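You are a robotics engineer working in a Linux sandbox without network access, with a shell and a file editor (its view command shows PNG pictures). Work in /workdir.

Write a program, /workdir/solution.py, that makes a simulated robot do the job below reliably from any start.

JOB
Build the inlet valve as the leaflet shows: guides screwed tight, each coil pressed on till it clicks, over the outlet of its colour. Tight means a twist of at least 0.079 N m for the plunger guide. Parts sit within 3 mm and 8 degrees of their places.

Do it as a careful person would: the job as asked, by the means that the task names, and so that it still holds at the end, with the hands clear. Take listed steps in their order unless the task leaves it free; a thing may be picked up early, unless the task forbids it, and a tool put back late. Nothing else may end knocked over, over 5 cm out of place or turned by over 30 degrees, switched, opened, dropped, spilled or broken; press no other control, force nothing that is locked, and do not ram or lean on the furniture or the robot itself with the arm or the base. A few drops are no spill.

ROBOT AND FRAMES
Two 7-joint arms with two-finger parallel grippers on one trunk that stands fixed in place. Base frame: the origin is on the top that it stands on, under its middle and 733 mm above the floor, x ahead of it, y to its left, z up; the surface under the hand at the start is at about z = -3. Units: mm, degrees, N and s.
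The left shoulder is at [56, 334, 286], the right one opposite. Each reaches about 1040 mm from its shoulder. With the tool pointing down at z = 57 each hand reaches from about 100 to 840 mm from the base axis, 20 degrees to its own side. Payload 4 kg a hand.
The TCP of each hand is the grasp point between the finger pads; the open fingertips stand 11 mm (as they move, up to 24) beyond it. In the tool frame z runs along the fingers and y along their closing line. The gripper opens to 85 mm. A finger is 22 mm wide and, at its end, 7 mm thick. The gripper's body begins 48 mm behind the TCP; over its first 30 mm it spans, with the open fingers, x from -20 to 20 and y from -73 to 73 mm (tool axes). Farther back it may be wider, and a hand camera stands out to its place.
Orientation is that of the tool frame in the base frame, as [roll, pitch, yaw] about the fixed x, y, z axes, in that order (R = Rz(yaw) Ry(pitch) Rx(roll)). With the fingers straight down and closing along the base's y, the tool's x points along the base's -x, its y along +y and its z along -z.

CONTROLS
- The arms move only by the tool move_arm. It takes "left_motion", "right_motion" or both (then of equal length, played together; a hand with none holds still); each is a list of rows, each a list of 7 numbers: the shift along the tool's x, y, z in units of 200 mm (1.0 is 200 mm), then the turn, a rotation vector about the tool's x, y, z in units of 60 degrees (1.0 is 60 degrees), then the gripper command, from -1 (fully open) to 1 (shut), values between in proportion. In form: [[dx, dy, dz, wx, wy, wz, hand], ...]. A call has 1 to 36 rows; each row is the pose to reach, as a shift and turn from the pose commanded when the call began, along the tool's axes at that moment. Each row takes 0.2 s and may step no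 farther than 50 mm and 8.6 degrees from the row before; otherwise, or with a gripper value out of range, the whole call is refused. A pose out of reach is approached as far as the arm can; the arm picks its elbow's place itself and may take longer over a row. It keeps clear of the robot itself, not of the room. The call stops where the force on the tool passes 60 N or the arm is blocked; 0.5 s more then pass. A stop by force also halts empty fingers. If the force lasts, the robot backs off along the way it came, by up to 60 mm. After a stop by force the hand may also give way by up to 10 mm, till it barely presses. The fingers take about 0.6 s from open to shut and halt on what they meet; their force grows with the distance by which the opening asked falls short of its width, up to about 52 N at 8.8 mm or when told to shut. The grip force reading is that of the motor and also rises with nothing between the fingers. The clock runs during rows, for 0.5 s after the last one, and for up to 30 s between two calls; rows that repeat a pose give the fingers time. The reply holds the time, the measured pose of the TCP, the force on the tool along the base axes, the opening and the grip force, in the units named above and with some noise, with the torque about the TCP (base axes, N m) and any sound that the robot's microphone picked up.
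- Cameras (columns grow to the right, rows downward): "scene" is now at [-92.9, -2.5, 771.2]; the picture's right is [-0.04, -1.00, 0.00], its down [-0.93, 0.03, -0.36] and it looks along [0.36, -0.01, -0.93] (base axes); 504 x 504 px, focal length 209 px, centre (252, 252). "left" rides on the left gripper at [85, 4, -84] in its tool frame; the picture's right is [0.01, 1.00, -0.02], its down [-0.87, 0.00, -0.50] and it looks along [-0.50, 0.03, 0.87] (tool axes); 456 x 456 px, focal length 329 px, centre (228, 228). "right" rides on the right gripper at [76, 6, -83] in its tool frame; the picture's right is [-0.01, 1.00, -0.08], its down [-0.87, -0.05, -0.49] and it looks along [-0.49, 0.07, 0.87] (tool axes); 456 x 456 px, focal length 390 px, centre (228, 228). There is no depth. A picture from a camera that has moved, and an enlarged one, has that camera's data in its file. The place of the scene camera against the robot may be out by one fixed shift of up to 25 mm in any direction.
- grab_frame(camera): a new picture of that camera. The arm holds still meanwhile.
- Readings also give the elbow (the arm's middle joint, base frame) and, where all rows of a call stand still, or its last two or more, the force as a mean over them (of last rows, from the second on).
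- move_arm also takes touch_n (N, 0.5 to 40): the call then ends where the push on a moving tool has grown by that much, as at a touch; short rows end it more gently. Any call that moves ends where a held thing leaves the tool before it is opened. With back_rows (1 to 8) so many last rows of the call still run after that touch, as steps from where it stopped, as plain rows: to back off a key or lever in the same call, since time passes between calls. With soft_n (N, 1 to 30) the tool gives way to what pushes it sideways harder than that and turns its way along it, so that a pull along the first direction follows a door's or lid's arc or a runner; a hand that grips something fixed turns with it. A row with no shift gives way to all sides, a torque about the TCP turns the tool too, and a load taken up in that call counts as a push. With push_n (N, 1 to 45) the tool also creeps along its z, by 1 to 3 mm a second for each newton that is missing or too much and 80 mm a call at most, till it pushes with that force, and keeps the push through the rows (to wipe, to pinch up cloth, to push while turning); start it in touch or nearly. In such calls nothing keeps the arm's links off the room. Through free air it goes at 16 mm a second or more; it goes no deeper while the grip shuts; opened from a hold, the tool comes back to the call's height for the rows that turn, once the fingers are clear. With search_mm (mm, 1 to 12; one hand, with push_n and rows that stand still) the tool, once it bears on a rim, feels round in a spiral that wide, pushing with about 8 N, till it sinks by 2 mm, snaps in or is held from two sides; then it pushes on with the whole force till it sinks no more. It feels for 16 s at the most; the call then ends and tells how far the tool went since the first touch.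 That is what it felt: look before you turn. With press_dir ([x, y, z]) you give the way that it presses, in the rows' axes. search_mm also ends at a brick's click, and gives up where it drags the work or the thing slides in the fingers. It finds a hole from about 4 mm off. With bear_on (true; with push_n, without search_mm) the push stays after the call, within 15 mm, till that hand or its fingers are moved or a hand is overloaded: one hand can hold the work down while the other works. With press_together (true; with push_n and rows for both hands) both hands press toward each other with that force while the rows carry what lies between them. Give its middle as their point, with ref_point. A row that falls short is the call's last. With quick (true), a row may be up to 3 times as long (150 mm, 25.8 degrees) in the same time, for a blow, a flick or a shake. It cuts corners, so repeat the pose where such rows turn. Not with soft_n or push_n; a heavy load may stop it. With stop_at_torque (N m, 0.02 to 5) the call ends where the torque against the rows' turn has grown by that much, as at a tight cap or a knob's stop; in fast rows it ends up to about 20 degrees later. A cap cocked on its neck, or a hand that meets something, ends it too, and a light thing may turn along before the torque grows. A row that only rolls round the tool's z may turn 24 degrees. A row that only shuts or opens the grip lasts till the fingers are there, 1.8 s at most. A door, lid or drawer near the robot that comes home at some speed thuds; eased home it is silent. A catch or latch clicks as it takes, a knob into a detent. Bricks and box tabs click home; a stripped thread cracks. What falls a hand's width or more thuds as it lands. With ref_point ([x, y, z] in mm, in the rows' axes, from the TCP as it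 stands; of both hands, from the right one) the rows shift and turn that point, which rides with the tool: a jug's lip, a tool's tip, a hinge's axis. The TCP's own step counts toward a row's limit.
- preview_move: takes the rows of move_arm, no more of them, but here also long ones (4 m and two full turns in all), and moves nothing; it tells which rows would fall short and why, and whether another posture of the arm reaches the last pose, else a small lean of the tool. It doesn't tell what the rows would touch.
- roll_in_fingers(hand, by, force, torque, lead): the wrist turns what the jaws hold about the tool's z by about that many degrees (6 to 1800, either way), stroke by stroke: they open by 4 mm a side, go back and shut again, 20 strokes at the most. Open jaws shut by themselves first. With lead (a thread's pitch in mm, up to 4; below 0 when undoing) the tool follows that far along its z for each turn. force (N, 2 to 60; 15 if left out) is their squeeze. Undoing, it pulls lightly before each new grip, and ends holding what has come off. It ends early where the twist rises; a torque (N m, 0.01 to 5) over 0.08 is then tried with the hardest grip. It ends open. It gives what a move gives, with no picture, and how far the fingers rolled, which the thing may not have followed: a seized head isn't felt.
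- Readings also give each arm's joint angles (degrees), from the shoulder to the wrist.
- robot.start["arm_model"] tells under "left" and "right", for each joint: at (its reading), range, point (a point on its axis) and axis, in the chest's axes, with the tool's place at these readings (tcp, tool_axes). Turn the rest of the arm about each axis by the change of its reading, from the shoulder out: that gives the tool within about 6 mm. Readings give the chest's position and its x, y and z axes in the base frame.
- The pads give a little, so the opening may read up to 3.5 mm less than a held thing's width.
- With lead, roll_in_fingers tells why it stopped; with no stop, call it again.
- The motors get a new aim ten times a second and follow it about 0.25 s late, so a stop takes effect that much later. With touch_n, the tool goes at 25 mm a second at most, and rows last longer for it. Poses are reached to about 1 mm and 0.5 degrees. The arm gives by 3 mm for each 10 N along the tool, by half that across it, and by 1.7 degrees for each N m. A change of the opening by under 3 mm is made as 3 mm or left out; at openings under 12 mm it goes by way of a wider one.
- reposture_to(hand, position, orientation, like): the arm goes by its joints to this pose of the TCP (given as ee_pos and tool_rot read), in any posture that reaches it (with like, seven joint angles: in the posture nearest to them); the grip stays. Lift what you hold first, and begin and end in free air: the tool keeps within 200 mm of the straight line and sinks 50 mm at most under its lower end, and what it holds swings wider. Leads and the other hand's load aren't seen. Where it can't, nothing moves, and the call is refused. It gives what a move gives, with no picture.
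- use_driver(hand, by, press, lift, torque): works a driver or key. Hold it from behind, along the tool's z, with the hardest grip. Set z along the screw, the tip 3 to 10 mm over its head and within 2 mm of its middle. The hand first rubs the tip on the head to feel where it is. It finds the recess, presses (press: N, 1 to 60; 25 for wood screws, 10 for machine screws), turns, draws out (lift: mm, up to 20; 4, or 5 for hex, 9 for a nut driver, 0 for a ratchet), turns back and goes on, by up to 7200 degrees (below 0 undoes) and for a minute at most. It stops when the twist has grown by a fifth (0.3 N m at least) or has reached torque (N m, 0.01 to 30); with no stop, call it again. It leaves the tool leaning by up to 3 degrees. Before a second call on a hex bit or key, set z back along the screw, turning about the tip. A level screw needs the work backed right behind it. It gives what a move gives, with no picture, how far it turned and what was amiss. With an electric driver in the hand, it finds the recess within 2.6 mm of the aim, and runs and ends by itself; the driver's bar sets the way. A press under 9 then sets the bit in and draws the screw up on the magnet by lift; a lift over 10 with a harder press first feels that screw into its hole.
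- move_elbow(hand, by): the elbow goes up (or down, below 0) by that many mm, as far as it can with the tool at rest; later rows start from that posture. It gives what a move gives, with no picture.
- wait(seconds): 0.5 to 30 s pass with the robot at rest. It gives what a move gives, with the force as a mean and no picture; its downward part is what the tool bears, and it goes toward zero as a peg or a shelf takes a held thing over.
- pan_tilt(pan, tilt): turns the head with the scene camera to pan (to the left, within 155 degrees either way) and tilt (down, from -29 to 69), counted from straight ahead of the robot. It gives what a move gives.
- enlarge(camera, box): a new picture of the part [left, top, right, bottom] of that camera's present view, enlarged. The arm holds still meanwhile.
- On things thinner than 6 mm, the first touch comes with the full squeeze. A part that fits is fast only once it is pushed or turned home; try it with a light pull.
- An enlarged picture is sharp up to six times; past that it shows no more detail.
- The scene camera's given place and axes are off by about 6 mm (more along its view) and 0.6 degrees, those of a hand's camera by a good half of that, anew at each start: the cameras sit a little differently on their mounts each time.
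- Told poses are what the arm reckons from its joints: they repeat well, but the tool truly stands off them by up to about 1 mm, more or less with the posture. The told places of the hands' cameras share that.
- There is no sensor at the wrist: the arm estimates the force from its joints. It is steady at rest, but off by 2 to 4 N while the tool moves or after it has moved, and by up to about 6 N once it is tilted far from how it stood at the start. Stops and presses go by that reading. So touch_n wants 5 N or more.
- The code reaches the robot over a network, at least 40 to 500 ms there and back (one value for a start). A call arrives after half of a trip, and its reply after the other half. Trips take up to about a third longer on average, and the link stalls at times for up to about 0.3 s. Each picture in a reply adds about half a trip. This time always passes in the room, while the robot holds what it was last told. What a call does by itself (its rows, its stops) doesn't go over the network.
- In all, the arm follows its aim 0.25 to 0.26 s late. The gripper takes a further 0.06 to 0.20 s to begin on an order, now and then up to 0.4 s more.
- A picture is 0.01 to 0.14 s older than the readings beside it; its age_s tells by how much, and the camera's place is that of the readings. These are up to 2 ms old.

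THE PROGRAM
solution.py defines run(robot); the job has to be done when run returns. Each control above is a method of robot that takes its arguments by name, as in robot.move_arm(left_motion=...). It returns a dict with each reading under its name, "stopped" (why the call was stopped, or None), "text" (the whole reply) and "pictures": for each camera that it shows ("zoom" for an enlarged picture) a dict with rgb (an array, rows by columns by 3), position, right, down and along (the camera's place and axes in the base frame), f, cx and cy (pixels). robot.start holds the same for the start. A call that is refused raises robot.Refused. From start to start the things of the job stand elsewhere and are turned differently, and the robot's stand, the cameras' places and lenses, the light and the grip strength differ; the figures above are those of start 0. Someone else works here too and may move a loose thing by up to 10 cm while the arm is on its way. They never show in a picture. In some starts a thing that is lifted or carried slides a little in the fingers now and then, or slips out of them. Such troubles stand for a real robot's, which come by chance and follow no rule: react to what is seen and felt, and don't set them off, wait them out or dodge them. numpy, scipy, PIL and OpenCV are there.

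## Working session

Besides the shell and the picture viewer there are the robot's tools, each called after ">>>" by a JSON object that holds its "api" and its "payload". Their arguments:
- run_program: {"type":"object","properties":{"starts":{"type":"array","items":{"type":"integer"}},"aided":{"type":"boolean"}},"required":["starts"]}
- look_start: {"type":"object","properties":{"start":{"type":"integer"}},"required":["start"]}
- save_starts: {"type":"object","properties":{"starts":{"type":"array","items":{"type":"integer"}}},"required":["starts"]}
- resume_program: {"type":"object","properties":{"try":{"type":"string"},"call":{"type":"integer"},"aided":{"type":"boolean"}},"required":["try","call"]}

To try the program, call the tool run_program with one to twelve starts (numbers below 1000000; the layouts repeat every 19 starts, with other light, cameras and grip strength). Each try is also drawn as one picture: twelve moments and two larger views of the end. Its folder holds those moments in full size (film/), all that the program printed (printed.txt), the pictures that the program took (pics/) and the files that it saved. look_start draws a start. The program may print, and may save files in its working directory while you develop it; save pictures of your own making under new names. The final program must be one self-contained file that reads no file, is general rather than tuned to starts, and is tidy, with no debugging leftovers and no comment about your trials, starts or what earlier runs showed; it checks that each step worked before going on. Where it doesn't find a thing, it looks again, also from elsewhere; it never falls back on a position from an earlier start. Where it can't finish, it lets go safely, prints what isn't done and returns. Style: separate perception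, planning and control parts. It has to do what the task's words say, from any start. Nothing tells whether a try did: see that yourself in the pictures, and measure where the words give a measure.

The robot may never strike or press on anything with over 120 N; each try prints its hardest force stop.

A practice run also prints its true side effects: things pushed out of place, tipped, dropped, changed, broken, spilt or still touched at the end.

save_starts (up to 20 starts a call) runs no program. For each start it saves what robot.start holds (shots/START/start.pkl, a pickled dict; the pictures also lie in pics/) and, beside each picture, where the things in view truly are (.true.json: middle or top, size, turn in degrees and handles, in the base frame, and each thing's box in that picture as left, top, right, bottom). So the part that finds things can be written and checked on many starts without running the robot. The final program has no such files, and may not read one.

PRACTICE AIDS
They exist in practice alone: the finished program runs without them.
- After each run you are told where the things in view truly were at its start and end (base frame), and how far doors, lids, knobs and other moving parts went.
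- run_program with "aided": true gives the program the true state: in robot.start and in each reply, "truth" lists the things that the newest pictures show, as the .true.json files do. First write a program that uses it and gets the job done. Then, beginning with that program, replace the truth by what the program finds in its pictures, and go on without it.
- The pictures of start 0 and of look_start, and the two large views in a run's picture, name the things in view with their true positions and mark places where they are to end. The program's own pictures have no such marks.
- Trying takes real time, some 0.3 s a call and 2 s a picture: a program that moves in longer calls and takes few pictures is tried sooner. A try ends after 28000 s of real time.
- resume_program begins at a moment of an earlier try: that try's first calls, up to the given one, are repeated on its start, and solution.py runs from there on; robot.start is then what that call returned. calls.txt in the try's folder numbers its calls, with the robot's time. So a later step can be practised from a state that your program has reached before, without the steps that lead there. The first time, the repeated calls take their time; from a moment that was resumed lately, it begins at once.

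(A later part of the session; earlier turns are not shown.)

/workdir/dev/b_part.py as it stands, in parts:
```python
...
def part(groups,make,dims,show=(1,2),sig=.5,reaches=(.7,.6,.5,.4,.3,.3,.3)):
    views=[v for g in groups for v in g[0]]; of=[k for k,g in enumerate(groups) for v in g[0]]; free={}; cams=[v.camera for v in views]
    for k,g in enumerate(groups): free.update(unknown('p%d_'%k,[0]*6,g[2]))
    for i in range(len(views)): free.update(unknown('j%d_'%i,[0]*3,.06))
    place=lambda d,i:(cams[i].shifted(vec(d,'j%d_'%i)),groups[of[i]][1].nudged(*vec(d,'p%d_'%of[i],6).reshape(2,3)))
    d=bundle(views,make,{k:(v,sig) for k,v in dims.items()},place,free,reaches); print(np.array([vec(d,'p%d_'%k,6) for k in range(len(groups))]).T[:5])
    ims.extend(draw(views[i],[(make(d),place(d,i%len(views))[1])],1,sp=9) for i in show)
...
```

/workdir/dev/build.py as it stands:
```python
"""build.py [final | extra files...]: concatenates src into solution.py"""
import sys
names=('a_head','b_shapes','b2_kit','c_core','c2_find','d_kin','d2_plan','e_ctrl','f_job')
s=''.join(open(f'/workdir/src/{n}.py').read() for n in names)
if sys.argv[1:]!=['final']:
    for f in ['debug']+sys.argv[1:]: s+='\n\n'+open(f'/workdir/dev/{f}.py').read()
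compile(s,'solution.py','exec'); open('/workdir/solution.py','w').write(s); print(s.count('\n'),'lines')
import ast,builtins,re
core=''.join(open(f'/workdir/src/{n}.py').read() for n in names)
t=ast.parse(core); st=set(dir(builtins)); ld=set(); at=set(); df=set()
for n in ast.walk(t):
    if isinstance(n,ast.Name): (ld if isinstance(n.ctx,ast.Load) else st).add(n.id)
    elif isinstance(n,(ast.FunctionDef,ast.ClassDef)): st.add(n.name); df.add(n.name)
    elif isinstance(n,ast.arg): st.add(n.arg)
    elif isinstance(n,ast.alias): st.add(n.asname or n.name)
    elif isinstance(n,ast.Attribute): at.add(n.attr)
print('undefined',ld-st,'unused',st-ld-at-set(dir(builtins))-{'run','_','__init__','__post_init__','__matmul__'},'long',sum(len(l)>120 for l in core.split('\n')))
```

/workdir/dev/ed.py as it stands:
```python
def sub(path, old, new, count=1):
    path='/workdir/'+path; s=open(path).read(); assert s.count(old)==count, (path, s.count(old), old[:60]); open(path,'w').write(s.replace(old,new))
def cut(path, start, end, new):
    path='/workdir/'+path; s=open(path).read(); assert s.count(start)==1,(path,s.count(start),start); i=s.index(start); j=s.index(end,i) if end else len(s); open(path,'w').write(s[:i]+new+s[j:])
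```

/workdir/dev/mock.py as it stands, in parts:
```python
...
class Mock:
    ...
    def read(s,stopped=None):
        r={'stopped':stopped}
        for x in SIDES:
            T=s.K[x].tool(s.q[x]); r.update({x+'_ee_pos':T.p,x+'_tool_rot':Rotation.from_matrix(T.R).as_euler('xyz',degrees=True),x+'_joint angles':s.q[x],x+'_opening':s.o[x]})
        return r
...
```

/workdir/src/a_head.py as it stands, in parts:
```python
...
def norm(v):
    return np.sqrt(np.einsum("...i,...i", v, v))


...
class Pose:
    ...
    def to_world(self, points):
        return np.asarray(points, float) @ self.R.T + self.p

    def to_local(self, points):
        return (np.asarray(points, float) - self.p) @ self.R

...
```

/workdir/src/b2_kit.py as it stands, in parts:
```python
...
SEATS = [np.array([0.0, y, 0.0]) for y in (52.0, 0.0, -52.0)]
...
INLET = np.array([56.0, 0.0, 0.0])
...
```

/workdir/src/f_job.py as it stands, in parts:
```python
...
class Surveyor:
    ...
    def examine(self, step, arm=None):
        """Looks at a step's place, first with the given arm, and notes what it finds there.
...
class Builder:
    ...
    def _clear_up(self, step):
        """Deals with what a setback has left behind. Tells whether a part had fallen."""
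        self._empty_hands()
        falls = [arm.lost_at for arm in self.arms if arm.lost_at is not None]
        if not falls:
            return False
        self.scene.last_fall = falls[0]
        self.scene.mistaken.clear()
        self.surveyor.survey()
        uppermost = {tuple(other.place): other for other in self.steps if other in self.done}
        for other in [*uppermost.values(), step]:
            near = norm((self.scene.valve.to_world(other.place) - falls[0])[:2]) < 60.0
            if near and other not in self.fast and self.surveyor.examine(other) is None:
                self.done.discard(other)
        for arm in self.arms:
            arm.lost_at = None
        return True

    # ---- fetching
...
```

```bash
cd /workdir; cat > /tmp/e.py <<'EOF'
exec(open('/workdir/dev/ed.py').read())
sub('src/f_job.py','''        uppermost = {tuple(other.place): other for other in self.steps if other in self.done}
        for other in [*uppermost.values(), step]:
            near = norm((self.scene.valve.to_world(other.place) - falls[0])[:2]) < 60.0
            if near and other not in self.fast and self.surveyor.examine(other) is None:
                self.done.discard(other)
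        for arm in self.arms:
            arm.lost_at = None
        return True
''','''        begun = [other for other in self.steps if other in self.done or other is step]
        for place in (*SEATS, INLET):
            if norm((self.scene.valve.to_local(falls[0]) - place)[:2]) < 60.0:
                self._check_stack([other for other in begun if other.place is place])
        for arm in self.arms:
            arm.lost_at = None
        return True

    def _check_stack(self, stack):
        """Looks at the parts of one place from the top down, until one is seen there. The others must be done again."""
        for step in reversed(stack):
            if step in self.fast or self.surveyor.examine(step) is not None:
                return
            self.done.discard(step)
            if any(norm((self.scene.valve.to_local(part.middle) - step.place)[:2]) < 15.0 for part in self.scene.loose):
                return
''')
EOF
python3 /tmp/e.py; python3 dev/build.py drop; cat src/b_shapes.py src/c_core.py src/d_kin.py
```

```text
2451 lines
undefined {'setback', 'refusal'} unused set() long 0


# ======================================================================== shapes


class Lathe:
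    """A solid of revolution about a vertical axis, given by its (radius, height) outline.

    `rims` lists the outline's corners that show as edges (all of them if left out).
    """
    CELL, BORDER = 0.1, 3.0

    def __init__(self, outline, at=(0.0, 0.0), rims=None):
        self.outline = np.array(outline, float)
        self.at = np.array([*at, 0.0])
        self.rims = [i for i, (r, _) in enumerate(self.outline) if r > 0 and (rims is None or i in rims)]
        self.radius = self.outline[:, 0].max()
        self.bottom, self.top = self.outline[:, 1].min(), self.outline[:, 1].max()
        self.bounds = Box(self.at + (-self.radius, -self.radius, self.bottom),
                          self.at + (self.radius, self.radius, self.top))
        spans = {}
        for r in np.sort(self.outline[:, 0]):
            heights = self.outline[self.outline[:, 0] >= r, 1]
            spans[heights.min(), heights.max()] = r
        self.drums = [(r, low, high) for (low, high), r in spans.items()]
        self.origin = np.array([0.0, self.bottom - self.BORDER])
        cells = np.rint((self.outline - self.origin) / self.CELL).astype(np.int32)
        section = np.zeros(cells.max(axis=0)[::-1] + 2, np.uint8)
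        cv2.fillPoly(section, [cells], 1)
        self.section = ndimage.binary_erosion(np.pad(section, ((0, 0), (2, 0)), "edge"), iterations=2)[:, 2:]

    def hides(self, points, eye):
        enter, leave = self.bounds.crossing(points, eye)
        hidden = enter < leave
        steps = np.linspace(enter[hidden], leave[hidden], 40).T[..., None]
        d = points[hidden, None] + steps * unit(eye - points[hidden])[:, None] - self.at
        cells = np.stack([d[..., 2] - self.origin[1], np.hypot(d[..., 0], d[..., 1])]) / self.CELL + 0.5
        rows, cols = (np.clip(c, 0, n - 1).astype(int) for c, n in zip(cells, self.section.shape))
        hidden[hidden] = self.section[rows, cols].any(axis=1)
        return hidden

    def distance(self, points):
        """Signed distance to the solid, with its hollows filled."""
        out, z = norm((points - self.at)[..., :2]), points[..., 2]
        return reduce(np.minimum, (corner_distance(out - r, np.maximum(z - high, low - z))
                                   for r, low, high in self.drums))

    def moved(self, by):
        return Lathe(self.outline + (0.0, by[2]), self.at[:2] + by[:2], self.rims)

    def hulls(self):
        rings = [self.at + r * circle(16) + z * Z for r, z in self.outline]
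        return [np.vstack(pair) for pair in zip(rings, rings[1:])]

    def edges(self, eye, spacing):
        for r, z in self.outline[self.rims]:
            out = circle(max(12, int(2 * np.pi * r / spacing)))
            yield self.at + r * out + z * Z, out[:, [1, 0, 2]] * [-1, 1, 0]
        off = (eye - self.at)[:2]
        for (r, z0), (r1, z1) in zip(self.outline, self.outline[1:]):
            if r == r1 and 0 < r < norm(off) and z1 - z0 > 2.0:
                for sign in (-1, 1):
                    a = np.arctan2(off[1], off[0]) + sign * np.arccos(r / norm(off))
                    foot = self.at + r * np.array([np.cos(a), np.sin(a), 0.0])
                    yield segment(foot + z0 * Z, foot + z1 * Z, spacing)


class Box:
    """A block between two corners; it has edges unless it is `plain`."""

    def __init__(self, low, high, plain=False):
        self.low, self.high = np.minimum(low, high).astype(float), np.maximum(low, high).astype(float)
        self.corners = np.where(np.indices((2, 2, 2)).reshape(3, 8).T, self.high, self.low)
        self.plain = plain

    def crossing(self, points, eye):
        """How far from each point its line to the eye enters and leaves the block."""
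        toward = unit(eye - points) + 1e-9
        ends = (self.low + 0.15 - points) / toward, (self.high - 0.15 - points) / toward
        enter, leave = np.minimum(*ends).T, np.maximum(*ends).T
        return reduce(np.maximum, enter, 0.5), reduce(np.minimum, leave, norm(eye - points))

    def hides(self, points, eye):
        return np.less(*self.crossing(points, eye))

    def distance(self, points):
        return corner_distance(*(np.maximum(self.low[i] - points[..., i], points[..., i] - self.high[i])
                                 for i in range(3)))

    def moved(self, by):
        return Box(self.low + by, self.high + by, self.plain)

    def hulls(self):
        return [self.corners]

    def edges(self, eye, spacing):
        for i, bit in product(range(0 if self.plain else 8), (1, 2, 4)):
            if not i & bit and norm(self.corners[i + bit] - self.corners[i]) > 2.0:
                yield segment(self.corners[i], self.corners[i + bit], spacing)

    def surface(self, spacing):
        counts = np.ceil((self.high - self.low) / spacing).astype(int)
        grid = np.indices(counts + 1).reshape(3, -1).T / counts
        return self.low + (self.high - self.low) * grid[np.any(grid % 1 == 0, axis=1)]


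class Rod:
    """A bar with round ends between two points. Without a radius it is a drawn line."""

    def __init__(self, a, b, radius=0.0):
        self.a, self.b, self.radius = np.array(a, float), np.array(b, float), radius

    def hides(self, points, eye):
        if not self.radius:
            return np.zeros(len(points), bool)
        return (self.distance(np.linspace(points, eye, 30)) < 0).any(axis=0)

    def distance(self, points):
        along = self.b - self.a
        share = np.clip((points - self.a) @ along / (along @ along), 0.0, 1.0)
        return norm(points - self.a - share[..., None] * along) - self.radius

    def hulls(self):
        ball = self.radius * unit(np.indices((3, 3, 3)).reshape(3, -1).T - 1.0)
        stops = np.linspace(self.a, self.b, 8 if self.radius else 0)
        return [np.vstack([ball + a, ball + b]) for a, b in zip(stops, stops[1:])]

    def edges(self, eye, spacing):
        yield segment(self.a, self.b, spacing)


class Model:
    """A rigid thing made of simple shapes."""

    def __init__(self, *shapes):
        self.shapes = shapes
        self.hulls = [hull for shape in shapes for hull in shape.hulls()]
        self.corners = np.vstack(self.hulls)
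        self.bounds = Box(self.corners.min(axis=0), self.corners.max(axis=0))
        self.middle = (self.bounds.low + self.bounds.high) / 2
        self.radius = norm(self.corners - self.middle).max()

    def distance(self, points):
        return reduce(np.minimum, (s.distance(points) for s in self.shapes))

    def hides(self, points, eye):
        """Which of these points (model frame) the model hides from the eye."""
        return np.any([s.hides(points, eye) for s in self.shapes], axis=0)

    def edges(self, eye, spacing):
        """Points on the edges that show from the eye (model frame), and the edges' directions there."""
        points, tangents = (np.vstack(a) for a in zip(*(e for s in self.shapes for e in s.edges(eye, spacing))))
        shown = ~self.hides(points, eye)
        return points[shown], tangents[shown]


def corner_distance(*beyond):
    """Signed distance to a convex corner, from the distances beyond each of its faces."""
    return np.sqrt(sum(np.maximum(d, 0.0) ** 2 for d in beyond)) + np.minimum(reduce(np.maximum, beyond), 0.0)


def circle(n):
    a = np.linspace(0, 2 * np.pi, n, endpoint=False)
    return np.column_stack([np.cos(a), np.sin(a), 0 * a])


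def sphere(n):
    """Directions spread evenly all around."""
    z, a = np.linspace(-1, 1, n), np.arange(n) * np.pi * (3.0 - np.sqrt(5.0))
    return np.column_stack([np.sqrt(1 - z * z) * np.cos(a), np.sqrt(1 - z * z) * np.sin(a), z])


def segment(a, b, spacing):
    n = max(2, int(norm(b - a) / spacing))
    return a + np.outer((np.arange(n) + 0.5) / n, b - a), np.tile(unit(b - a), (n, 1))


# ======================================================================== perception


class View:
    """A picture with the place of its camera. `cover` lists (model, pose) of things that may block the sight."""
    TONES = np.array([[0.33, 0.33, 0.33], [1.0, -1.0, 0.0], [0.4, 0.4, -0.8]], np.float32)

    def __init__(self, rgb, camera, f, centre, cover=()):
        self.rgb, self.camera, self.f, self.centre = np.asarray(rgb, np.float32), camera, f, np.asarray(centre, float)
        self.told, self.cover = camera, list(cover)
        self.size = np.array(self.rgb.shape[1::-1])
        self.tones = np.log(cv2.GaussianBlur(self.rgb, (0, 0), 0.7) + 0.25 * self.rgb.mean() + 1.0) @ self.TONES.T

    @staticmethod
    def of(picture):
        axes = Rotation.from_matrix(np.array([picture["right"], picture["down"], picture["along"]], float).T)
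        return View(picture["rgb"], Pose(np.array(picture["position"], float), axes.as_matrix()), picture["f"],
                    (picture["cx"] - 0.5, picture["cy"] - 0.5))

    def project(self, points):
        local = self.camera.to_local(points)
        return self.centre + self.f * local[..., :2] / np.maximum(local[..., 2:], 1.0)

    def on_plane(self, pixels, height, up=Z):
        """Where the lines of sight through these pixels meet the plane at a height along `up`."""
        xy = (np.asarray(pixels, float) - self.centre) / self.f
        rays = np.concatenate([xy, np.ones(xy.shape[:-1] + (1,))], -1) @ self.camera.R.T
        return self.camera.p + rays * (height - self.camera.p @ up) / np.minimum(rays @ up, -1e-3)[..., None]

    def pixels_per_mm(self, point):
        return self.f / max(self.camera.to_local(point)[2], 1.0)

    def holds(self, pixels, border=2.0):
        return np.all((pixels > border) & (pixels < self.size - 1 - border), axis=-1)

    def levelled(self, z, scale, low, high):
        """The same sight redrawn as from straight above: a rectangle on the level z, at `scale` pixels a mm."""
        eye = self.camera.p
        camera, f, centre = Pose(eye, np.array([-Y, -X, -Z]).T), scale * (eye[2] - z), scale * (high - eye[:2])[::-1]
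        rows, cols = np.indices(np.ceil(scale * (high - low)).astype(int))
        pixels = self.project(np.dstack([high[0] - rows / scale, high[1] - cols / scale, np.full(rows.shape, z)]))
        shrink = self.f / (eye[2] - z) / scale
        source = cv2.GaussianBlur(self.rgb, (0, 0), 0.35 * shrink) if shrink > 1.5 else self.rgb
        rgb = cv2.remap(source, pixels.astype(np.float32), None, cv2.INTER_LINEAR, borderMode=cv2.BORDER_REPLICATE)
        view = View(rgb, camera, f, centre)
        view.shown = self.holds(pixels, 0.0)
        return view

    def shrunk(self, size):
        share = size / self.size[0]
        rgb = cv2.resize(self.rgb, (size, size), interpolation=cv2.INTER_AREA)
        return View(rgb, self.camera, share * self.f, share * (self.centre + 0.5) - 0.5, self.cover)

    def cropped(self, corner, size):
        rgb = cv2.getRectSubPix(self.rgb, (size, size), tuple(corner + (size - 1) / 2))
        return View(rgb, self.camera, self.f, self.centre - corner)

    def silhouette(self, model, pose, grow=0):
        mask = np.zeros(self.size[::-1], np.uint8)
        for hull in model.hulls:
            points = pose.to_world(hull)
            if self.camera.to_local(points)[:, 2].min() > 5.0:
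                cv2.fillConvexPoly(mask, cv2.convexHull(np.rint(8 * self.project(points)).astype(np.int32)), 1, shift=3)
        return (cv2.dilate(mask, disc(grow)) if grow else mask) > 0

    def clear(self, points, of=None):
        """Which points lie in the picture with nothing in front of them; `of` is the model that they belong to."""
        shown = self.holds(self.project(points))
        for other, at in self.cover:
            if other is not of and shown.any():
                shown[shown] = ~other.hides(at.to_local(points[shown]), at.to_local(self.camera.p))
        return shown

    def outline(self, model, pose, spacing):
        """The model's visible edge points (model frame), their pixels, and the edges' normals in the picture."""
        points, tangents = model.edges(pose.to_local(self.camera.p), spacing)
        shown = self.clear(pose.to_world(points), model)
        points, tangents = points[shown], tangents[shown]
        pixels = self.project(pose.to_world(points))
        along = unit(self.project(pose.to_world(points + 0.1 * tangents)) - pixels)
        return points, pixels, along[:, ::-1] * [1, -1]

    @cached_property
    def edge_field(self):
        """Edge directions as doubled-angle vectors, of a length near 1 at a clear edge."""
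        gx, gy = (cv2.Sobel(self.tones, -1, *d, scale=0.125) for d in ((1, 0), (0, 1)))
        xx, xy, yy = ((a * b).sum(axis=2) for a, b in ((gx, gx), (gx, gy), (gy, gy)))
        floor = max(0.02 ** 2, 6.0 * float(np.median(xx + yy)))
        return cv2.GaussianBlur(np.dstack([xx - yy, 2 * xy]) / (xx + yy + floor)[..., None], (0, 0), 0.6)

    def edge_template(self, model, pose, spacing, below=np.inf):
        """The model's edges under a height, in the form of the edge field."""
        points, pixels, normals = self.outline(model, pose, spacing)
        keep = pose.to_world(points)[:, 2] < below
        (cols, rows), (nx, ny) = np.rint(pixels[keep]).astype(int).T, normals[keep].T
        template = np.zeros_like(self.edge_field)
        np.add.at(template, (rows, cols), np.column_stack([nx * nx - ny * ny, 2 * nx * ny]) / max(keep.sum(), 1))
        return template

    def matches(self, image, template, point, reach, count=1, up=Z):
        """Slides a template over an image by up to `reach` mm: the best level shifts of `point`, with scores."""
        steps = int(np.ceil(reach * self.pixels_per_mm(point)))
        left, top, width, height = cv2.boundingRect(template.any(axis=2).astype(np.uint8))
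        window = cv2.warpAffine(image, np.float32([[1, 0, steps - left], [0, 1, steps - top]]),
                                (width + 2 * steps, height + 2 * steps), flags=cv2.INTER_NEAREST)
        for rank in range(count if width else 0):
            if not rank:
                scores = cv2.matchTemplate(window, template[top:top + height, left:left + width], cv2.TM_CCORR)
            _, score, _, best = cv2.minMaxLoc(scores)
            cv2.circle(scores, best, 10, -1.0, -1)
            yield self.on_plane(self.project(point) + best - steps, point @ up, up) - point, score

    def nearest_edges(self, pixels, normals, reach):
        """For each point the step along its normal (pixels) to the best edge within reach, and its clearness."""
        pitch = max(0.5, reach / 12.0)
        steps = np.arange(-np.ceil(reach / pitch) - 2, np.ceil(reach / pitch) + 3) * pitch
        line = pixels[:, None] + steps[:, None] * normals[:, None]
        aside = (normals[:, ::-1] * [1, -1])[:, None]
        left, profile, right = (cv2.remap(self.tones, (line + k * aside).astype(np.float32), None, cv2.INTER_CUBIC,
                                          borderMode=cv2.BORDER_REPLICATE) for k in (-1.5, 0.0, 1.5))
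        profile = (left + profile + right) / 3.0
        slope = norm(profile[:, 2:] - profile[:, :-2]) / (2 * pitch)
        before, middle, after = slope[:, :-2], slope[:, 1:-1], slope[:, 2:]
        clearness = middle ** 2 / (middle ** 2 + norm(right - left)[:, 2:-2] ** 2 + 0.015 ** 2)
        clearness *= (middle >= before) & (middle > after)
        best = np.arange(len(pixels)), (middle * clearness * np.exp(-(steps[2:-2] / reach) ** 2)).argmax(axis=1)
        bend = np.minimum(before[best] - 2 * middle[best] + after[best], -1e-9)
        offset = steps[2:-2][best[1]] + pitch * np.clip(0.5 * (before[best] - after[best]) / bend, -0.5, 0.5)
        return offset, clearness[best]


def disc(radius):
    return cv2.getStructuringElement(cv2.MORPH_ELLIPSE, (2 * int(radius) + 1,) * 2)


def weakest_share(normals, found):
    """The share of some edge points that were found, for the direction across them in which it is least."""
    spread = normals.T @ normals
    return float(eigvalsh(normals.T @ (found[:, None] * normals), spread + 0.01 * np.trace(spread) * np.eye(2))[0])


def fit_pose(view, model, pose, shift, rotation, frame=np.eye(3), reaches=(1.5, 0.8, 0.4, 0.3), spacing=0.8):
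    """Fits a model's edges to a view. Returns its pose and the share of its edges that were found there.

    `shift` and `rotation` say how far it is expected to stray along and about the frame's axes; `reaches`
    how far an edge is sought in each round.
    """
    middle = pose.to_world(model.middle)
    scale = view.pixels_per_mm(middle)
    stiffness = np.diag((0.3 / np.maximum([*shift, *rotation], 1e-3)) ** 2)

    def moved(x):
        R = from_rotvec(frame @ x[3:])
        return Pose(middle + frame @ x[:3] + R @ (pose.p - middle), R @ pose.R)

    def misses(x):
        return (np.sum((view.project(moved(x).to_world(points)) - pixels) * normals, axis=1) - offset) / scale

    x = np.zeros(6)
    for reach in reaches:
        points, pixels, normals = view.outline(model, moved(x), spacing)
        if len(points) < 12:
            return pose, 0.0
        offset, clearness = view.nearest_edges(pixels, normals, max(reach * scale, 1.5))
        grain, miss, step = max(0.25 * reach, 0.15, 0.4 / scale), misses(x), np.zeros(6)
        J = np.column_stack([(misses(x + 0.01 * e) - miss) / 0.01 for e in np.eye(6)])
        for widen in (4.0, 2.0, 1.5, 1.0, 1.0):
            weight = clearness / (1.0 + ((miss + J @ step) / (widen * grain)) ** 2) ** 2
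            step = -np.linalg.solve(J.T @ (weight[:, None] * J) + stiffness, J.T @ (weight * miss) + stiffness @ x)
        x = x + step
    return moved(x), weakest_share(normals, clearness * (np.abs(miss + J @ step) < 2.0 * grain))


# ======================================================================== planning


class Kinematics:
    """One arm as a chain of seven joints. Works on many postures at a time."""
    RADII = (68.0, 52.0, 46.0)
    LEAST_BEND = 14.0

    def __init__(self, start, side):
        model = start["arm_model"][side]
        chest = Pose(np.array(start["chest position"], float), np.array(start["chest axes"], float).T)
        self.low, self.high = np.array(model["range"], float).T
        self.low[3] = max(self.low[3], self.LEAST_BEND)
        self.at = np.array(model["at"], float)
        self.points = chest.to_world(model["point"])
        self.axes = unit(np.array(model["axis"]) @ chest.R.T)
        self.rest = Pose(chest.to_world(model["tcp"]), Rotation.from_matrix(
            chest.R @ np.array(model["tool_axes"], float).T).as_matrix())
        points, axes, tcp, tool = (a[0] for a in self.forward(np.zeros((1, 7))))
        self.base = points[0] * [1, 1, 0]
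        self.shoulder = np.array([*points[0, :2], points[1, 2]])
        self.upper, self.fore = points[3, 2] - points[1, 2], points[5, 2] - points[3, 2]
        self.hand = tcp[2] - points[5, 2]
        self.signs = np.sign([axes[i, 1 if i % 2 else 2] for i in range(7)])
        self.upright_tool = tool
        self.pedestal = Model(Box(self.base - (58, 56, 10), self.base + (56, 56, 8)),
                              Box(self.base + (-55, 0, 0), self.base + (-15, 70 * np.sign(self.base[1]), 50)),
                              Rod(self.base, self.shoulder, 52.0))

    def forward(self, q):
        """Joint points, joint axes, TCP and tool axes for postures q (n by 7)."""
        R, t = np.tile(np.eye(3), (len(q), 1, 1)), np.zeros((len(q), 3))
        points, axes = [], []
        for i in range(7):
            points.append(R @ self.points[i] + t)
            axes.append(R @ self.axes[i])
            R = R @ turn(self.axes[i], q[:, i] - self.at[i])
            t = points[-1] - R @ self.points[i]
        return np.stack(points, 1), np.stack(axes, 1), R @ self.rest.p + t, R @ self.rest.R

    def tool(self, q):
        _, _, p, R = self.forward(np.asarray(q, float)[None])
        return Pose(p[0], R[0])

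    def bulk(self, q):
        """The arm's base and links at a posture, as a model in the base frame."""
        points, _, tcp, tool = (a[0] for a in self.forward(np.asarray(q, float)[None]))
        ends = self.shoulder, points[3], points[5], tcp - 150.0 * tool[:, 2]
        return Model(*self.pedestal.shapes, *[Rod(a, b, r) for a, b, r in zip(ends, ends[1:], self.RADII)])

    def follow(self, q, p, R, steps=4):
        """The postures nearest to q that put the tool at (p, R), and whether each does."""
        q = np.array(q, float)
        for step in range(steps + 1):
            points, axes, tcp, tool = self.forward(q)
            miss = np.hstack([(p - tcp) / 300.0, np.radians(to_rotvec(R @ tool.transpose(0, 2, 1)))])
            if step == steps:
                return q, norm(miss) < 0.003
            J = np.concatenate([np.cross(axes, tcp[:, None] - points) / 300.0, axes], 2)
            dq = J @ np.linalg.solve(J.transpose(0, 2, 1) @ J + 1e-4 * np.eye(6), miss[..., None])
            q += np.clip(np.degrees(dq[..., 0]), -20.0, 20.0)

    def solve(self, p, R, swivel):
        """Postures for tool poses (p, R), with the elbow swivelled from its highest place."""
        reach = p - self.hand * R[:, :, 2] - self.shoulder
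        length, along = norm(reach)[:, None], unit(reach)
        foot = np.minimum((self.upper ** 2 - self.fore ** 2 + length ** 2) / (2 * length), self.upper - 1.0)
        up = unit(Z - along * along[:, 2:])
        a = np.radians(swivel)[:, None]
        elbow = foot * along + np.sqrt(self.upper ** 2 - foot ** 2) * (np.cos(a) * up + np.sin(a) * np.cross(along, up))
        upper, fore = unit(elbow), unit(reach - elbow)
        hinge = unit(np.cross(upper, fore))
        frames = [np.stack([np.cross(hinge, link), hinge, link], 2) for link in (upper, fore)]
        wrist = frames[1].transpose(0, 2, 1) @ R @ self.upright_tool.T
        leans_back = np.sum(upper[:, :2] * along[:, :2], axis=1) < 0
        angles = np.column_stack([self._zyz(frames[0], leans_back), angle_between(upper, fore), self._zyz(wrist)])
        q, reached = self.follow(wrap(angles * self.signs), p, R)
        return wrap(q), reached

    def hanging(self, heading, radius, height):
        """The plain posture with the tool pointing down, at a heading and a distance from the arm's base."""
        R = turn(Z, heading)
        q, _ = self.solve((self.base + R @ (radius, 0.0, height))[None], (R @ DOWN)[None], [0.0])
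        return np.append(q[0, :6], 140.0)

    @staticmethod
    def _zyz(M, flip=False):
        s = np.where(flip, -1.0, 1.0)
        return np.degrees(np.column_stack([np.arctan2(s * M[:, 1, 2], s * M[:, 0, 2]),
                                           s * np.arccos(np.clip(M[:, 2, 2], -1, 1)),
                                           np.arctan2(s * M[:, 2, 1], -s * M[:, 2, 0])]))

    def margin(self, q):
        """Degrees left to the nearest joint limit."""
        return np.minimum(q - self.low, self.high - q).min(axis=-1)
```

>>> {"api": "run_program", "payload": {"starts": [68,101], "aided": true}}

```text
start 68: the program ran to its end; ended at 5003 s after 1700 calls; force stops 0; side effects: none; picture: runs/041_start68/film.png
truly, at the start (base frame, mm): valve diaphragm middle [417.0, 159.0, 6.0], turned -171.0 degrees; inlet sieve middle [132.0, -224.0, 9.0], turned -110.0 degrees; plunger guide middle [412.0, 19.0, 11.0], turned -150.0 degrees; red valve coil middle [72.0, -66.0, 12.0], turned -140.0 degrees; plunger guide middle [190.0, 334.0, 11.0], turned 62.0 degrees; blue valve coil middle [310.0, 129.0, 12.0], turned 127.0 degrees; plunger guide middle [339.0, 314.0, 11.0], turned 91.0 degrees; green valve coil middle [250.0, -249.0, 12.0], turned 49.0 degrees; inlet valve leaflet middle [586.0, -51.0, 132.0], turned -85.0 degrees
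truly, at the end (base frame, mm): valve diaphragm middle [267.0, -68.0, 52.0], turned -76.0 degrees; steel plunger middle [267.0, -68.0, 64.0], turned -132.0 degrees; inlet sieve middle [132.0, -224.0, 9.0], turned -110.0 degrees; plunger guide middle [264.0, -16.0, 65.0], turned -133.0 degrees; red valve coil middle [72.0, -66.0, 12.0], turned -140.0 degrees; plunger guide middle [-61.0, 50.0, 11.0], turned -165.0 degrees; blue valve coil middle [310.0, 130.0, 12.0], turned 124.0 degrees; plunger guide middle [263.0, 36.0, 65.0], turned -158.0 degrees; green valve coil middle [250.0, -249.0, 12.0], turned 49.0 degrees; inlet valve leaflet middle [586.0, -51.0, 132.0], turned -85.0 degrees
diaphragm over the blue outlet: the diaphragm slipped out of the fingers
plunger over the blue outlet: the plunger slipped out of the fingers
guide over the blue outlet: the guide slipped out of the fingers
guide over the green outlet: the right hand cannot reach its goal
guide over the green outlet: the right hand cannot reach its goal
guide over the green outlet: the right hand cannot reach its goal
guide over the green outlet: the right hand cannot reach its goal
dev limit
real 5381 s

start 101: the program ran to its end; ended at 4114 s after 1700 calls; force stops 0; side effects: none; picture: runs/041_start101/film.png
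truly, at the start (base frame, mm): valve diaphragm middle [265.0, 67.0, 5.0], turned 153.0 degrees; inlet sieve middle [233.0, -101.0, 8.0], turned 41.0 degrees; plunger guide middle [85.0, 57.0, 9.0], turned -158.0 degrees; red valve coil middle [156.0, -230.0, 11.0], turned -64.0 degrees; plunger guide middle [164.0, 278.0, 9.0], turned -120.0 degrees; blue valve coil middle [192.0, 172.0, 11.0], turned -127.0 degrees; plunger guide middle [78.0, 179.0, 9.0], turned -158.0 degrees; green valve coil middle [307.0, -162.0, 11.0], turned 24.0 degrees; inlet valve leaflet middle [468.0, 40.0, 130.0], turned -81.0 degrees
truly, at the end (base frame, mm): valve diaphragm middle [174.0, 65.0, 51.0], turned -57.0 degrees; steel plunger middle [185.0, 14.0, 63.0], turned -109.0 degrees; valve diaphragm middle [196.0, -36.0, 51.0], turned 165.0 degrees; valve diaphragm middle [185.0, 14.0, 51.0], turned -86.0 degrees; steel plunger middle [174.0, 65.0, 63.0], turned -63.0 degrees; inlet sieve middle [233.0, -101.0, 8.0], turned 41.0 degrees; plunger guide middle [85.0, 57.0, 9.0], turned -158.0 degrees; red valve coil middle [156.0, -230.0, 11.0], turned -64.0 degrees; plunger guide middle [164.0, 279.0, 9.0], turned -120.0 degrees; blue valve coil middle [192.0, 172.0, 11.0], turned -127.0 degrees; plunger guide middle [78.0, 179.0, 9.0], turned -158.0 degrees; green valve coil middle [307.0, -162.0, 11.0], turned 24.0 degrees; inlet valve leaflet middle [468.0, 40.0, 130.0], turned -81.0 degrees
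diaphragm over the blue outlet: the diaphragm slipped out of the fingers
plunger over the blue outlet: the plunger slipped out of the fingers
plunger over the green outlet: no plunger was found that could be gripped
dev limit
real 4545 s
```

```bash
cd /workdir; for r in 041_start68 041_start101; do echo == $r; grep -n "TEST\|truth \[(\|!!!!" runs/$r/log.txt | cut -c1-200 | head -20; done; grep "colours\|CAL" runs/041_start101/log.txt | cut -c1-250
```

```text
== 041_start68
59:[132 227s/148] !!!!! TEST RELEASE diaphragm [158. 170. 110.]
61:[133 228s/149] !!!!! diaphragm over the blue outlet: the diaphragm slipped out of the fingers 
131:[288 487s/389] !!!!! TEST RELEASE plunger [ -1.  57. 114.]
133:[289 489s/390] !!!!! plunger over the blue outlet: the plunger slipped out of the fingers 
136:[307 500s/413] truth [('l plunger', [-144.0, 166.0, 3.0], 90)]
248:[527 1001s/839] !!!!! TEST RELEASE guide [ 51.  19. 127.]
249:[528 1002s/840] !!!!! guide over the blue outlet: the guide slipped out of the fingers 
252:[546 1013s/862] truth [('l plunger', [0.0, 0.0, 65.0], 180)]
298:[640 1271s/1112] truth [('l plunger', [0.0, 0.0, 65.0], 179)]
329:[692 1444s/1266] !!!!! guide over the green outlet: the right hand cannot reach its goal 
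333:[694 1457s/1276] !!!!! guide over the green outlet: the right hand cannot reach its goal 
549:[990 2411s/2384] !!!!! guide over the green outlet: the right hand cannot reach its goal 
553:[992 2424s/2392] !!!!! guide over the green outlet: the right hand cannot reach its goal 
1110:[1701 4992s/5381] !!!!! dev limit Traceback (most recent call last):
== 041_start101
72:[163 275s/190] !!!!! TEST RELEASE diaphragm [133.   2. 109.]
74:[164 276s/191] !!!!! diaphragm over the blue outlet: the diaphragm slipped out of the fingers 
148:[325 540s/435] !!!!! TEST RELEASE plunger [ 23. 222. 109.]
150:[326 542s/436] !!!!! plunger over the blue outlet: the plunger slipped out of the fingers 
153:[344 553s/461] truth [('l plunger', [22.0, 236.0, 4.0], 90)]
635:[1005 2229s/2377] !!!!! plunger over the green outlet: no plunger was found that could be gripped 
766:[1194 2672s/2874] truth [('l plunger', [22.0, 236.0, 4.0], 90)]
1185:[1701 4114s/4545] !!!!! dev limit Traceback (most recent call last):
[54 75s/51] CAL left [-1.21  1.45 -4.78] [-0.08 -0.06  0.18] valve [184.62  14.74  -2.68] 12.800941669489061 bias [0. 0. 0.]
[89 139s/85] CAL right [0.04 0.77 6.51] [-0.04  0.54 -0.24] valve [184.62  14.74  -2.68] 12.800941669489061 bias [-0.59 -0.36 -0.3 ]
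[89 139s/95] colours ('red', 'blue', 'green') scene error [ -7.16 -20.87 -11.35] [ 0.38 -0.13 -0.57] rack [132.55 244.33  -2.68] leaflet [373.23  26.67  -1.29]
```

```bash
cd /workdir; sed -n '150,235p' runs/041_start101/log.txt | grep -v -e ' route ' | sed 's/^\[\([0-9]*\) [^]]*\]/\1/; s/  */ /g; s/-\?0\. /0 /g; s/\[ /[/g; s/ \]/]/g; s/ q \[.*//' | cut -c1-210 | grep -v "held\|sock\|place\|let go"; cat dev/show.py
```

```text
326 !!!!! plunger over the blue outlet: the plunger slipped out of the fingers 
343 found p(128,239)0.72 p(137,196)0.71 cg(307,-164)0.94 g/103(164,279)0.92 cb(189,174)0.98 cr(152,-231)1.01 g/103(77,178)0.83 g/103(84,57)0.73 s(233,-100)1.03 p/90(154,251)0.68 p(120,285)0.54 d057_find
344 truth [('l plunger', [22.0, 236.0, 4.0], 90)]
344 ===== plunger over the blue outlet
344 go right [138. 196. 41.] tilt 0 yaw 150 cost 0.0/2.1 open 20.2
352 found p(121,287)0.81 p(137,236)0.72 p(147,196)0.68 g/103(163,278)0.83 g/103(76,179)0.90 cb(189,173)1.01 p(158,244)0.69 d/103(99,67)0.40 p(191,72)0.43 d058_find
353 rest plun 0.22 d [-0.1 0.3 0] rot [0 0 0.] ERR [-6.9 -53.5 13.3] tilt 90/0 d059_rest
353 go right [143. 235. 40.] tilt 15 yaw 165 cost 2.1/4.1 open 20.2
356 found p(121,287)0.94 p(152,199)0.67 p(143,239)0.66 g/103(163,278)0.82 cb(188,173)0.94 g/103(76,179)0.91 p/90(154,250)0.55 s(201,175)0.35 d060_find
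357 rest plun 0.23 d [-0.1 0 0] rot [0 0 0.] ERR [-10.6 -10 13.3] tilt 90/0 d061_rest
357 go right [160 279. 138.] tilt 15 yaw 160 cost 0.6/0.7 open 85.0
360 found p(122,287)0.88 p(143,243)0.66 p(152,203)0.66 g/103(164,278)0.82 g/103(77,180)0.75 cb(189,174)0.47 p/90(154,250)0.48 d062_find
361 rest plun 0.79 d [0 -0.1 0] rot [0 -0.1 0] ERR [-0.8 -0.3 -0.7] tilt 0/0 d063_rest
361 go right [132. 285. 38.] tilt 30 yaw 165 cost 8.6/10.7 open 20.2
366 last plun 0.71 d [-0.8 -0.1 0] rot [0.1 0 0] ERR [-1.7 -0.3 -0.7] tilt 0/0 d064_last
369 took right plunger o 6.1 gf 62.5 grip [9.26 -0.35 13.7]
371 go right [273. 169. 35.] tilt 30 yaw 105 cost 0.0/0.3 open 14.2
375 move_arm r [272.8, 169.5, 35.2] F [0.7, 0.2, 1.1] o 6.1 touch []
377 go right [270 180 37.] tilt 0 yaw 165 cost 0.0/0.3 open 20.2
381 found d/103(179,288)0.56 cb(189,173)0.83 p/90(163,271)0.46 p/90(161,319)0.45 p/90(134,298)0.42 p/90(150,273)0.39 p/90(154,250)0.51 p/90(195,50)0.43 p/90(188,75)0.35 d065_find
382 rest plun 0.74 d [-0.9 -0.5 0] rot [0.1 -0.3 0] ERR [0.1 -0.5 -0.7] tilt 0/0 d066_rest
382 go right [269. 179. 37.] tilt 0 yaw 165 cost 0.0/0.0 open 20.2
387 last plun 0.84 d [-0.3 -0.2 0] rot [-0.1 -0.2 0] ERR [-0.2 -0.7 -0.7] tilt 0/1 d067_last
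390 took right plunger o 6.1 gf 63.0 grip [0.02 -0.31 14.93]
392 go right [185. 14. 89.] tilt 0 yaw -167 cost 0.0/0.2 open 14.2
405 seat plun 0.81 d [-0.3 -1.2 0] rot [0.1 0 0] ERR [-0.7 -0.4 -0.7] tilt 0/0 d071_seat
405 go right [177. 29. 167.] tilt 15 yaw -80 cost 0.6/1.1 open 85.0
409 seat plun 0.69 d [-0.4 -0.9 0] rot [0 -0.1 0] ERR [-0.8 -0.2 -0.7] tilt 0/0 d072_seat
409 free plun 0.63 d [0.1 -0.3 -0.6] rot [-0.1 -0.3 0] ERR [-0.7 -0.5 -1.2] tilt 0/0 d073_free
409 examined plunger over the blue outlet 52.01652772483965
409 ===== plunger over the green outlet
425 found p(128,239)0.73 p(137,195)0.72 cg(307,-164)0.94 g/103(164,279)0.92 cb(189,174)0.98 cr(152,-231)1.02 g/103(77,178)0.83 g/103(84,57)0.73 s(233,-100)1.04 p/90(154,251)0.68 p(162,-406)0.37 d074_find
426 truth []
426 go right [133. 238. 40.] tilt 15 yaw 165 cost 2.1/3.9 open 20.2
432 found p(152,200)0.69 p(142,240)0.68 g/103(164,278)0.81 g/103(77,179)0.91 cb(189,173)0.94 p/90(154,250)0.50 d075_find
433 rest plun 0.19 d [-0.2 0 0] rot [0 0 0.] ERR [-11.3 -9.9 13.3] tilt 90/0 d076_rest
433 go right [200 225. 161.] tilt 15 yaw 160 cost 0.6/0.6 open 85.0
436 found g/103(164,278)0.81 g/103(77,180)0.59 cb(189,173)0.57 p/90(154,250)0.51 d077_find
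436 go right [188. 267. 185.] tilt 15 yaw 160 cost 0.6/0.7 open 85.0
439 found p(133,283)0.65 g/103(164,279)0.81 p/90(154,250)0.46 s(178,288)0.37 d078_find
439 go right [141. 279. 39.] tilt 15 yaw 150 cost 2.9/5.7 open 20.2
442 found p(133,281)0.69 p(142,241)0.68 g/103(164,279)0.82 g/103(77,180)0.89 g(188,174)0.60 p/90(154,250)0.50 d079_find
443 rest plun 0.20 d [-0.1 0 0] rot [0 0.1 0] ERR [-20.3 31.1 13.3] tilt 90/0 d080_rest
443 go right [188. 267. 185.] tilt 15 yaw 160 cost 0.6/0.7 open 85.0
446 found g/103(164,279)0.81 p/90(152,250)0.49 s(177,289)0.36 d081_find
446 go right [159. 277. 145.] tilt 15 yaw 160 cost 0.6/0.6 open 85.0
449 found p(142,243)0.68 p(133,283)0.66 g/103(164,278)0.82 g/103(76,179)0.89 cb(189,174)0.55 p/90(153,250)0.46 d082_find
450 rest plun 0.12 d [2.4 1.3 0] rot [0 0 0.] ERR [-31. 36.9 20.6] tilt 90/0 d083_rest
450 go right [221. 231. 163.] tilt 15 yaw 160 cost 0.6/0.7 open 85.0
453 found p(147,181)0.71 g/103(164,278)0.79 cb/90(194,175)0.48 d/103(76,190)0.56 p/90(95,188)0.42 p/90(155,249)0.50 d084_find
453 go right [148. 181. 41.] tilt 0 yaw 180 cost 0.0/0.1 open 20.2
456 found p(155,180)0.71 p(140,238)0.71 g/103(164,279)0.68 g/103(78,179)0.91 cb(190,173)0.95 g/103(83,57)0.52 p/90(154,250)0.59 p/90(190,73)0.40 d085_find
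457 rest plun 0.27 d [-0.8 -0.2 0] rot [-0.2 -0.1 0] ERR [1.2 -69.3 13.3] tilt 90/1 d086_rest
457 go right [163. 167. 119.] tilt 15 yaw 100 cost 1.0/1.4 open 85.0
460 rest plun 0.25 d [0.5 -1.4 0] rot [0 -0.5 0] ERR [2.5 -70.4 13.3] tilt 90/1 d087_rest
460 free plun 0.37 d [-11.5 7.6 -22.2] rot [34.5 9.2 -0.3] ERR [-9. -62.9 -8.8] tilt 90/35 d088_free
460 go right [204. 147. 99.] tilt 45 yaw 140 cost 2.1/2.7 open 85.0
463 rest plun 0.21 d [3.1 -6.3 0] rot [0 0.1 0] ERR [5.1 -75.3 13.3] tilt 90/1 d089_rest
463 free plun 0.13 d [-9. 7.7 -6.5] rot [8.1 12.5 0.7] ERR [-3.9 -67.6 6.9] tilt 90/14 d090_free
463 go right [216. 71. 200.] tilt 0 yaw 160 cost 0.0/0.3 open 85.0
466 found g/103(85,54)0.70 cb(189,173)0.36 p/90(198,44)0.58 d(96,180)0.43 p/90(191,72)0.44 p/90(210,-6)0.43 d091_find
466 go right [198. 77. 154.] tilt 0 yaw 160 cost 0.0/0.1 open 85.0
469 found cb(189,173)0.84 g/90(83,174)0.47 g/103(85,55)0.71 p/90(198,43)0.49 p/90(209,-7)0.47 d/103(211,-37)0.36 d092_find
470 rest plun 0.13 d [1.1 5. 0] rot [0 0 -0.] ERR [17.5 14.9 -38.5] tilt 0/0 d093_rest
470 go right [194. 91. 129.] tilt 15 yaw -120 cost 0.6/1.2 open 85.0
473 rest plun 0.10 d [1.9 -4.1 0] rot [0 0 0.] ERR [18.4 5.8 -38.5] tilt 0/0 d094_rest
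473 free plun 0.06 d [2.9 7. 10.9] rot [-4.8 4.2 0.2] ERR [21.3 12.7 -27.6] tilt 0/6 d095_free
473 go right [214. 44. 122.] tilt 30 yaw 120 cost 2.0/2.6 open 85.0
476 rest plun 0.08 d [1.9 -6.4 0] rot [0 0 0.] ERR [18.3 3.4 -38.5] tilt 0/0 d096_rest
476 free plun -0.00 d [-5.4 11.1 -11.6] rot [-21. -12.9 -0.5] ERR [12.9 14.5 -50.1] tilt 0/25 d097_free
476 go right [221. 32. 190.] tilt 0 yaw 140 cost 0.0/0.3 open 85.0
479 found p/90(101,63)0.53 p/90(85,50)0.51 p/90(209,-5)0.49 cb/90(195,168)0.41 p/90(197,49)0.53 d/103(93,71)0.38 p/90(216,-36)0.42 p/90(192,68)0.44 d098_find
479 go right [206. 44. 144.] tilt 0 yaw 140 cost 0.0/0.1 open 85.0
482 found d/103(89,74)0.60 p/90(57,74)0.57 p/90(67,47)0.55 g/103(83,58)0.46 cb/90(195,170)0.70 p/90(196,48)0.44 s/90(74,174)0.40 d/103(186,70)0.40 d099_find
483 rest plun 0.25 d [0.4 3. 0] rot [0 0 -1.1] ERR [24.7 -17.9 -48.5] tilt 0/90 d100_rest
483 go right [203. 70 106.] tilt 15 yaw -140 cost 0.6/1.2 open 85.0
"""show.py run cols k [-n] nums...: last view of each dump with (or -n without) overlay"""
exec(open('/workdir/dev/env.py').read())
run,cols,k=sys.argv[1],int(sys.argv[2]),float(sys.argv[3]); ims=[]; ov=True; allv=False
for a in sys.argv[4:]:
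    if a=='-n': ov=False; continue
    if a=='-o': ov=True; continue
    if a=='-a': allv=not allv; continue
    if '_' in a: run=a; continue
    f=glob.glob(f'/workdir/runs/{run}/d{int(a):03d}_*.pkl')[0]; d=load(f)
    for v in (d['views'] if allv else d['views'][-1:]):
        kk=k*456/v.size[0]
        ims.append(label(draw(v,d.get('items',[]) if ov else [],kk,gamma=0.6,sp=6),os.path.basename(f)[:-4]))
sheet(ims,cols)
```

```bash
cd /workdir; python3 dev/show.py 041_start101 3 1 -n 58 60 61 75 77 85; ls runs/041_start101/d075*
```

```text
runs/041_start101/d075_find.jpg
runs/041_start101/d075_find.pkl
```

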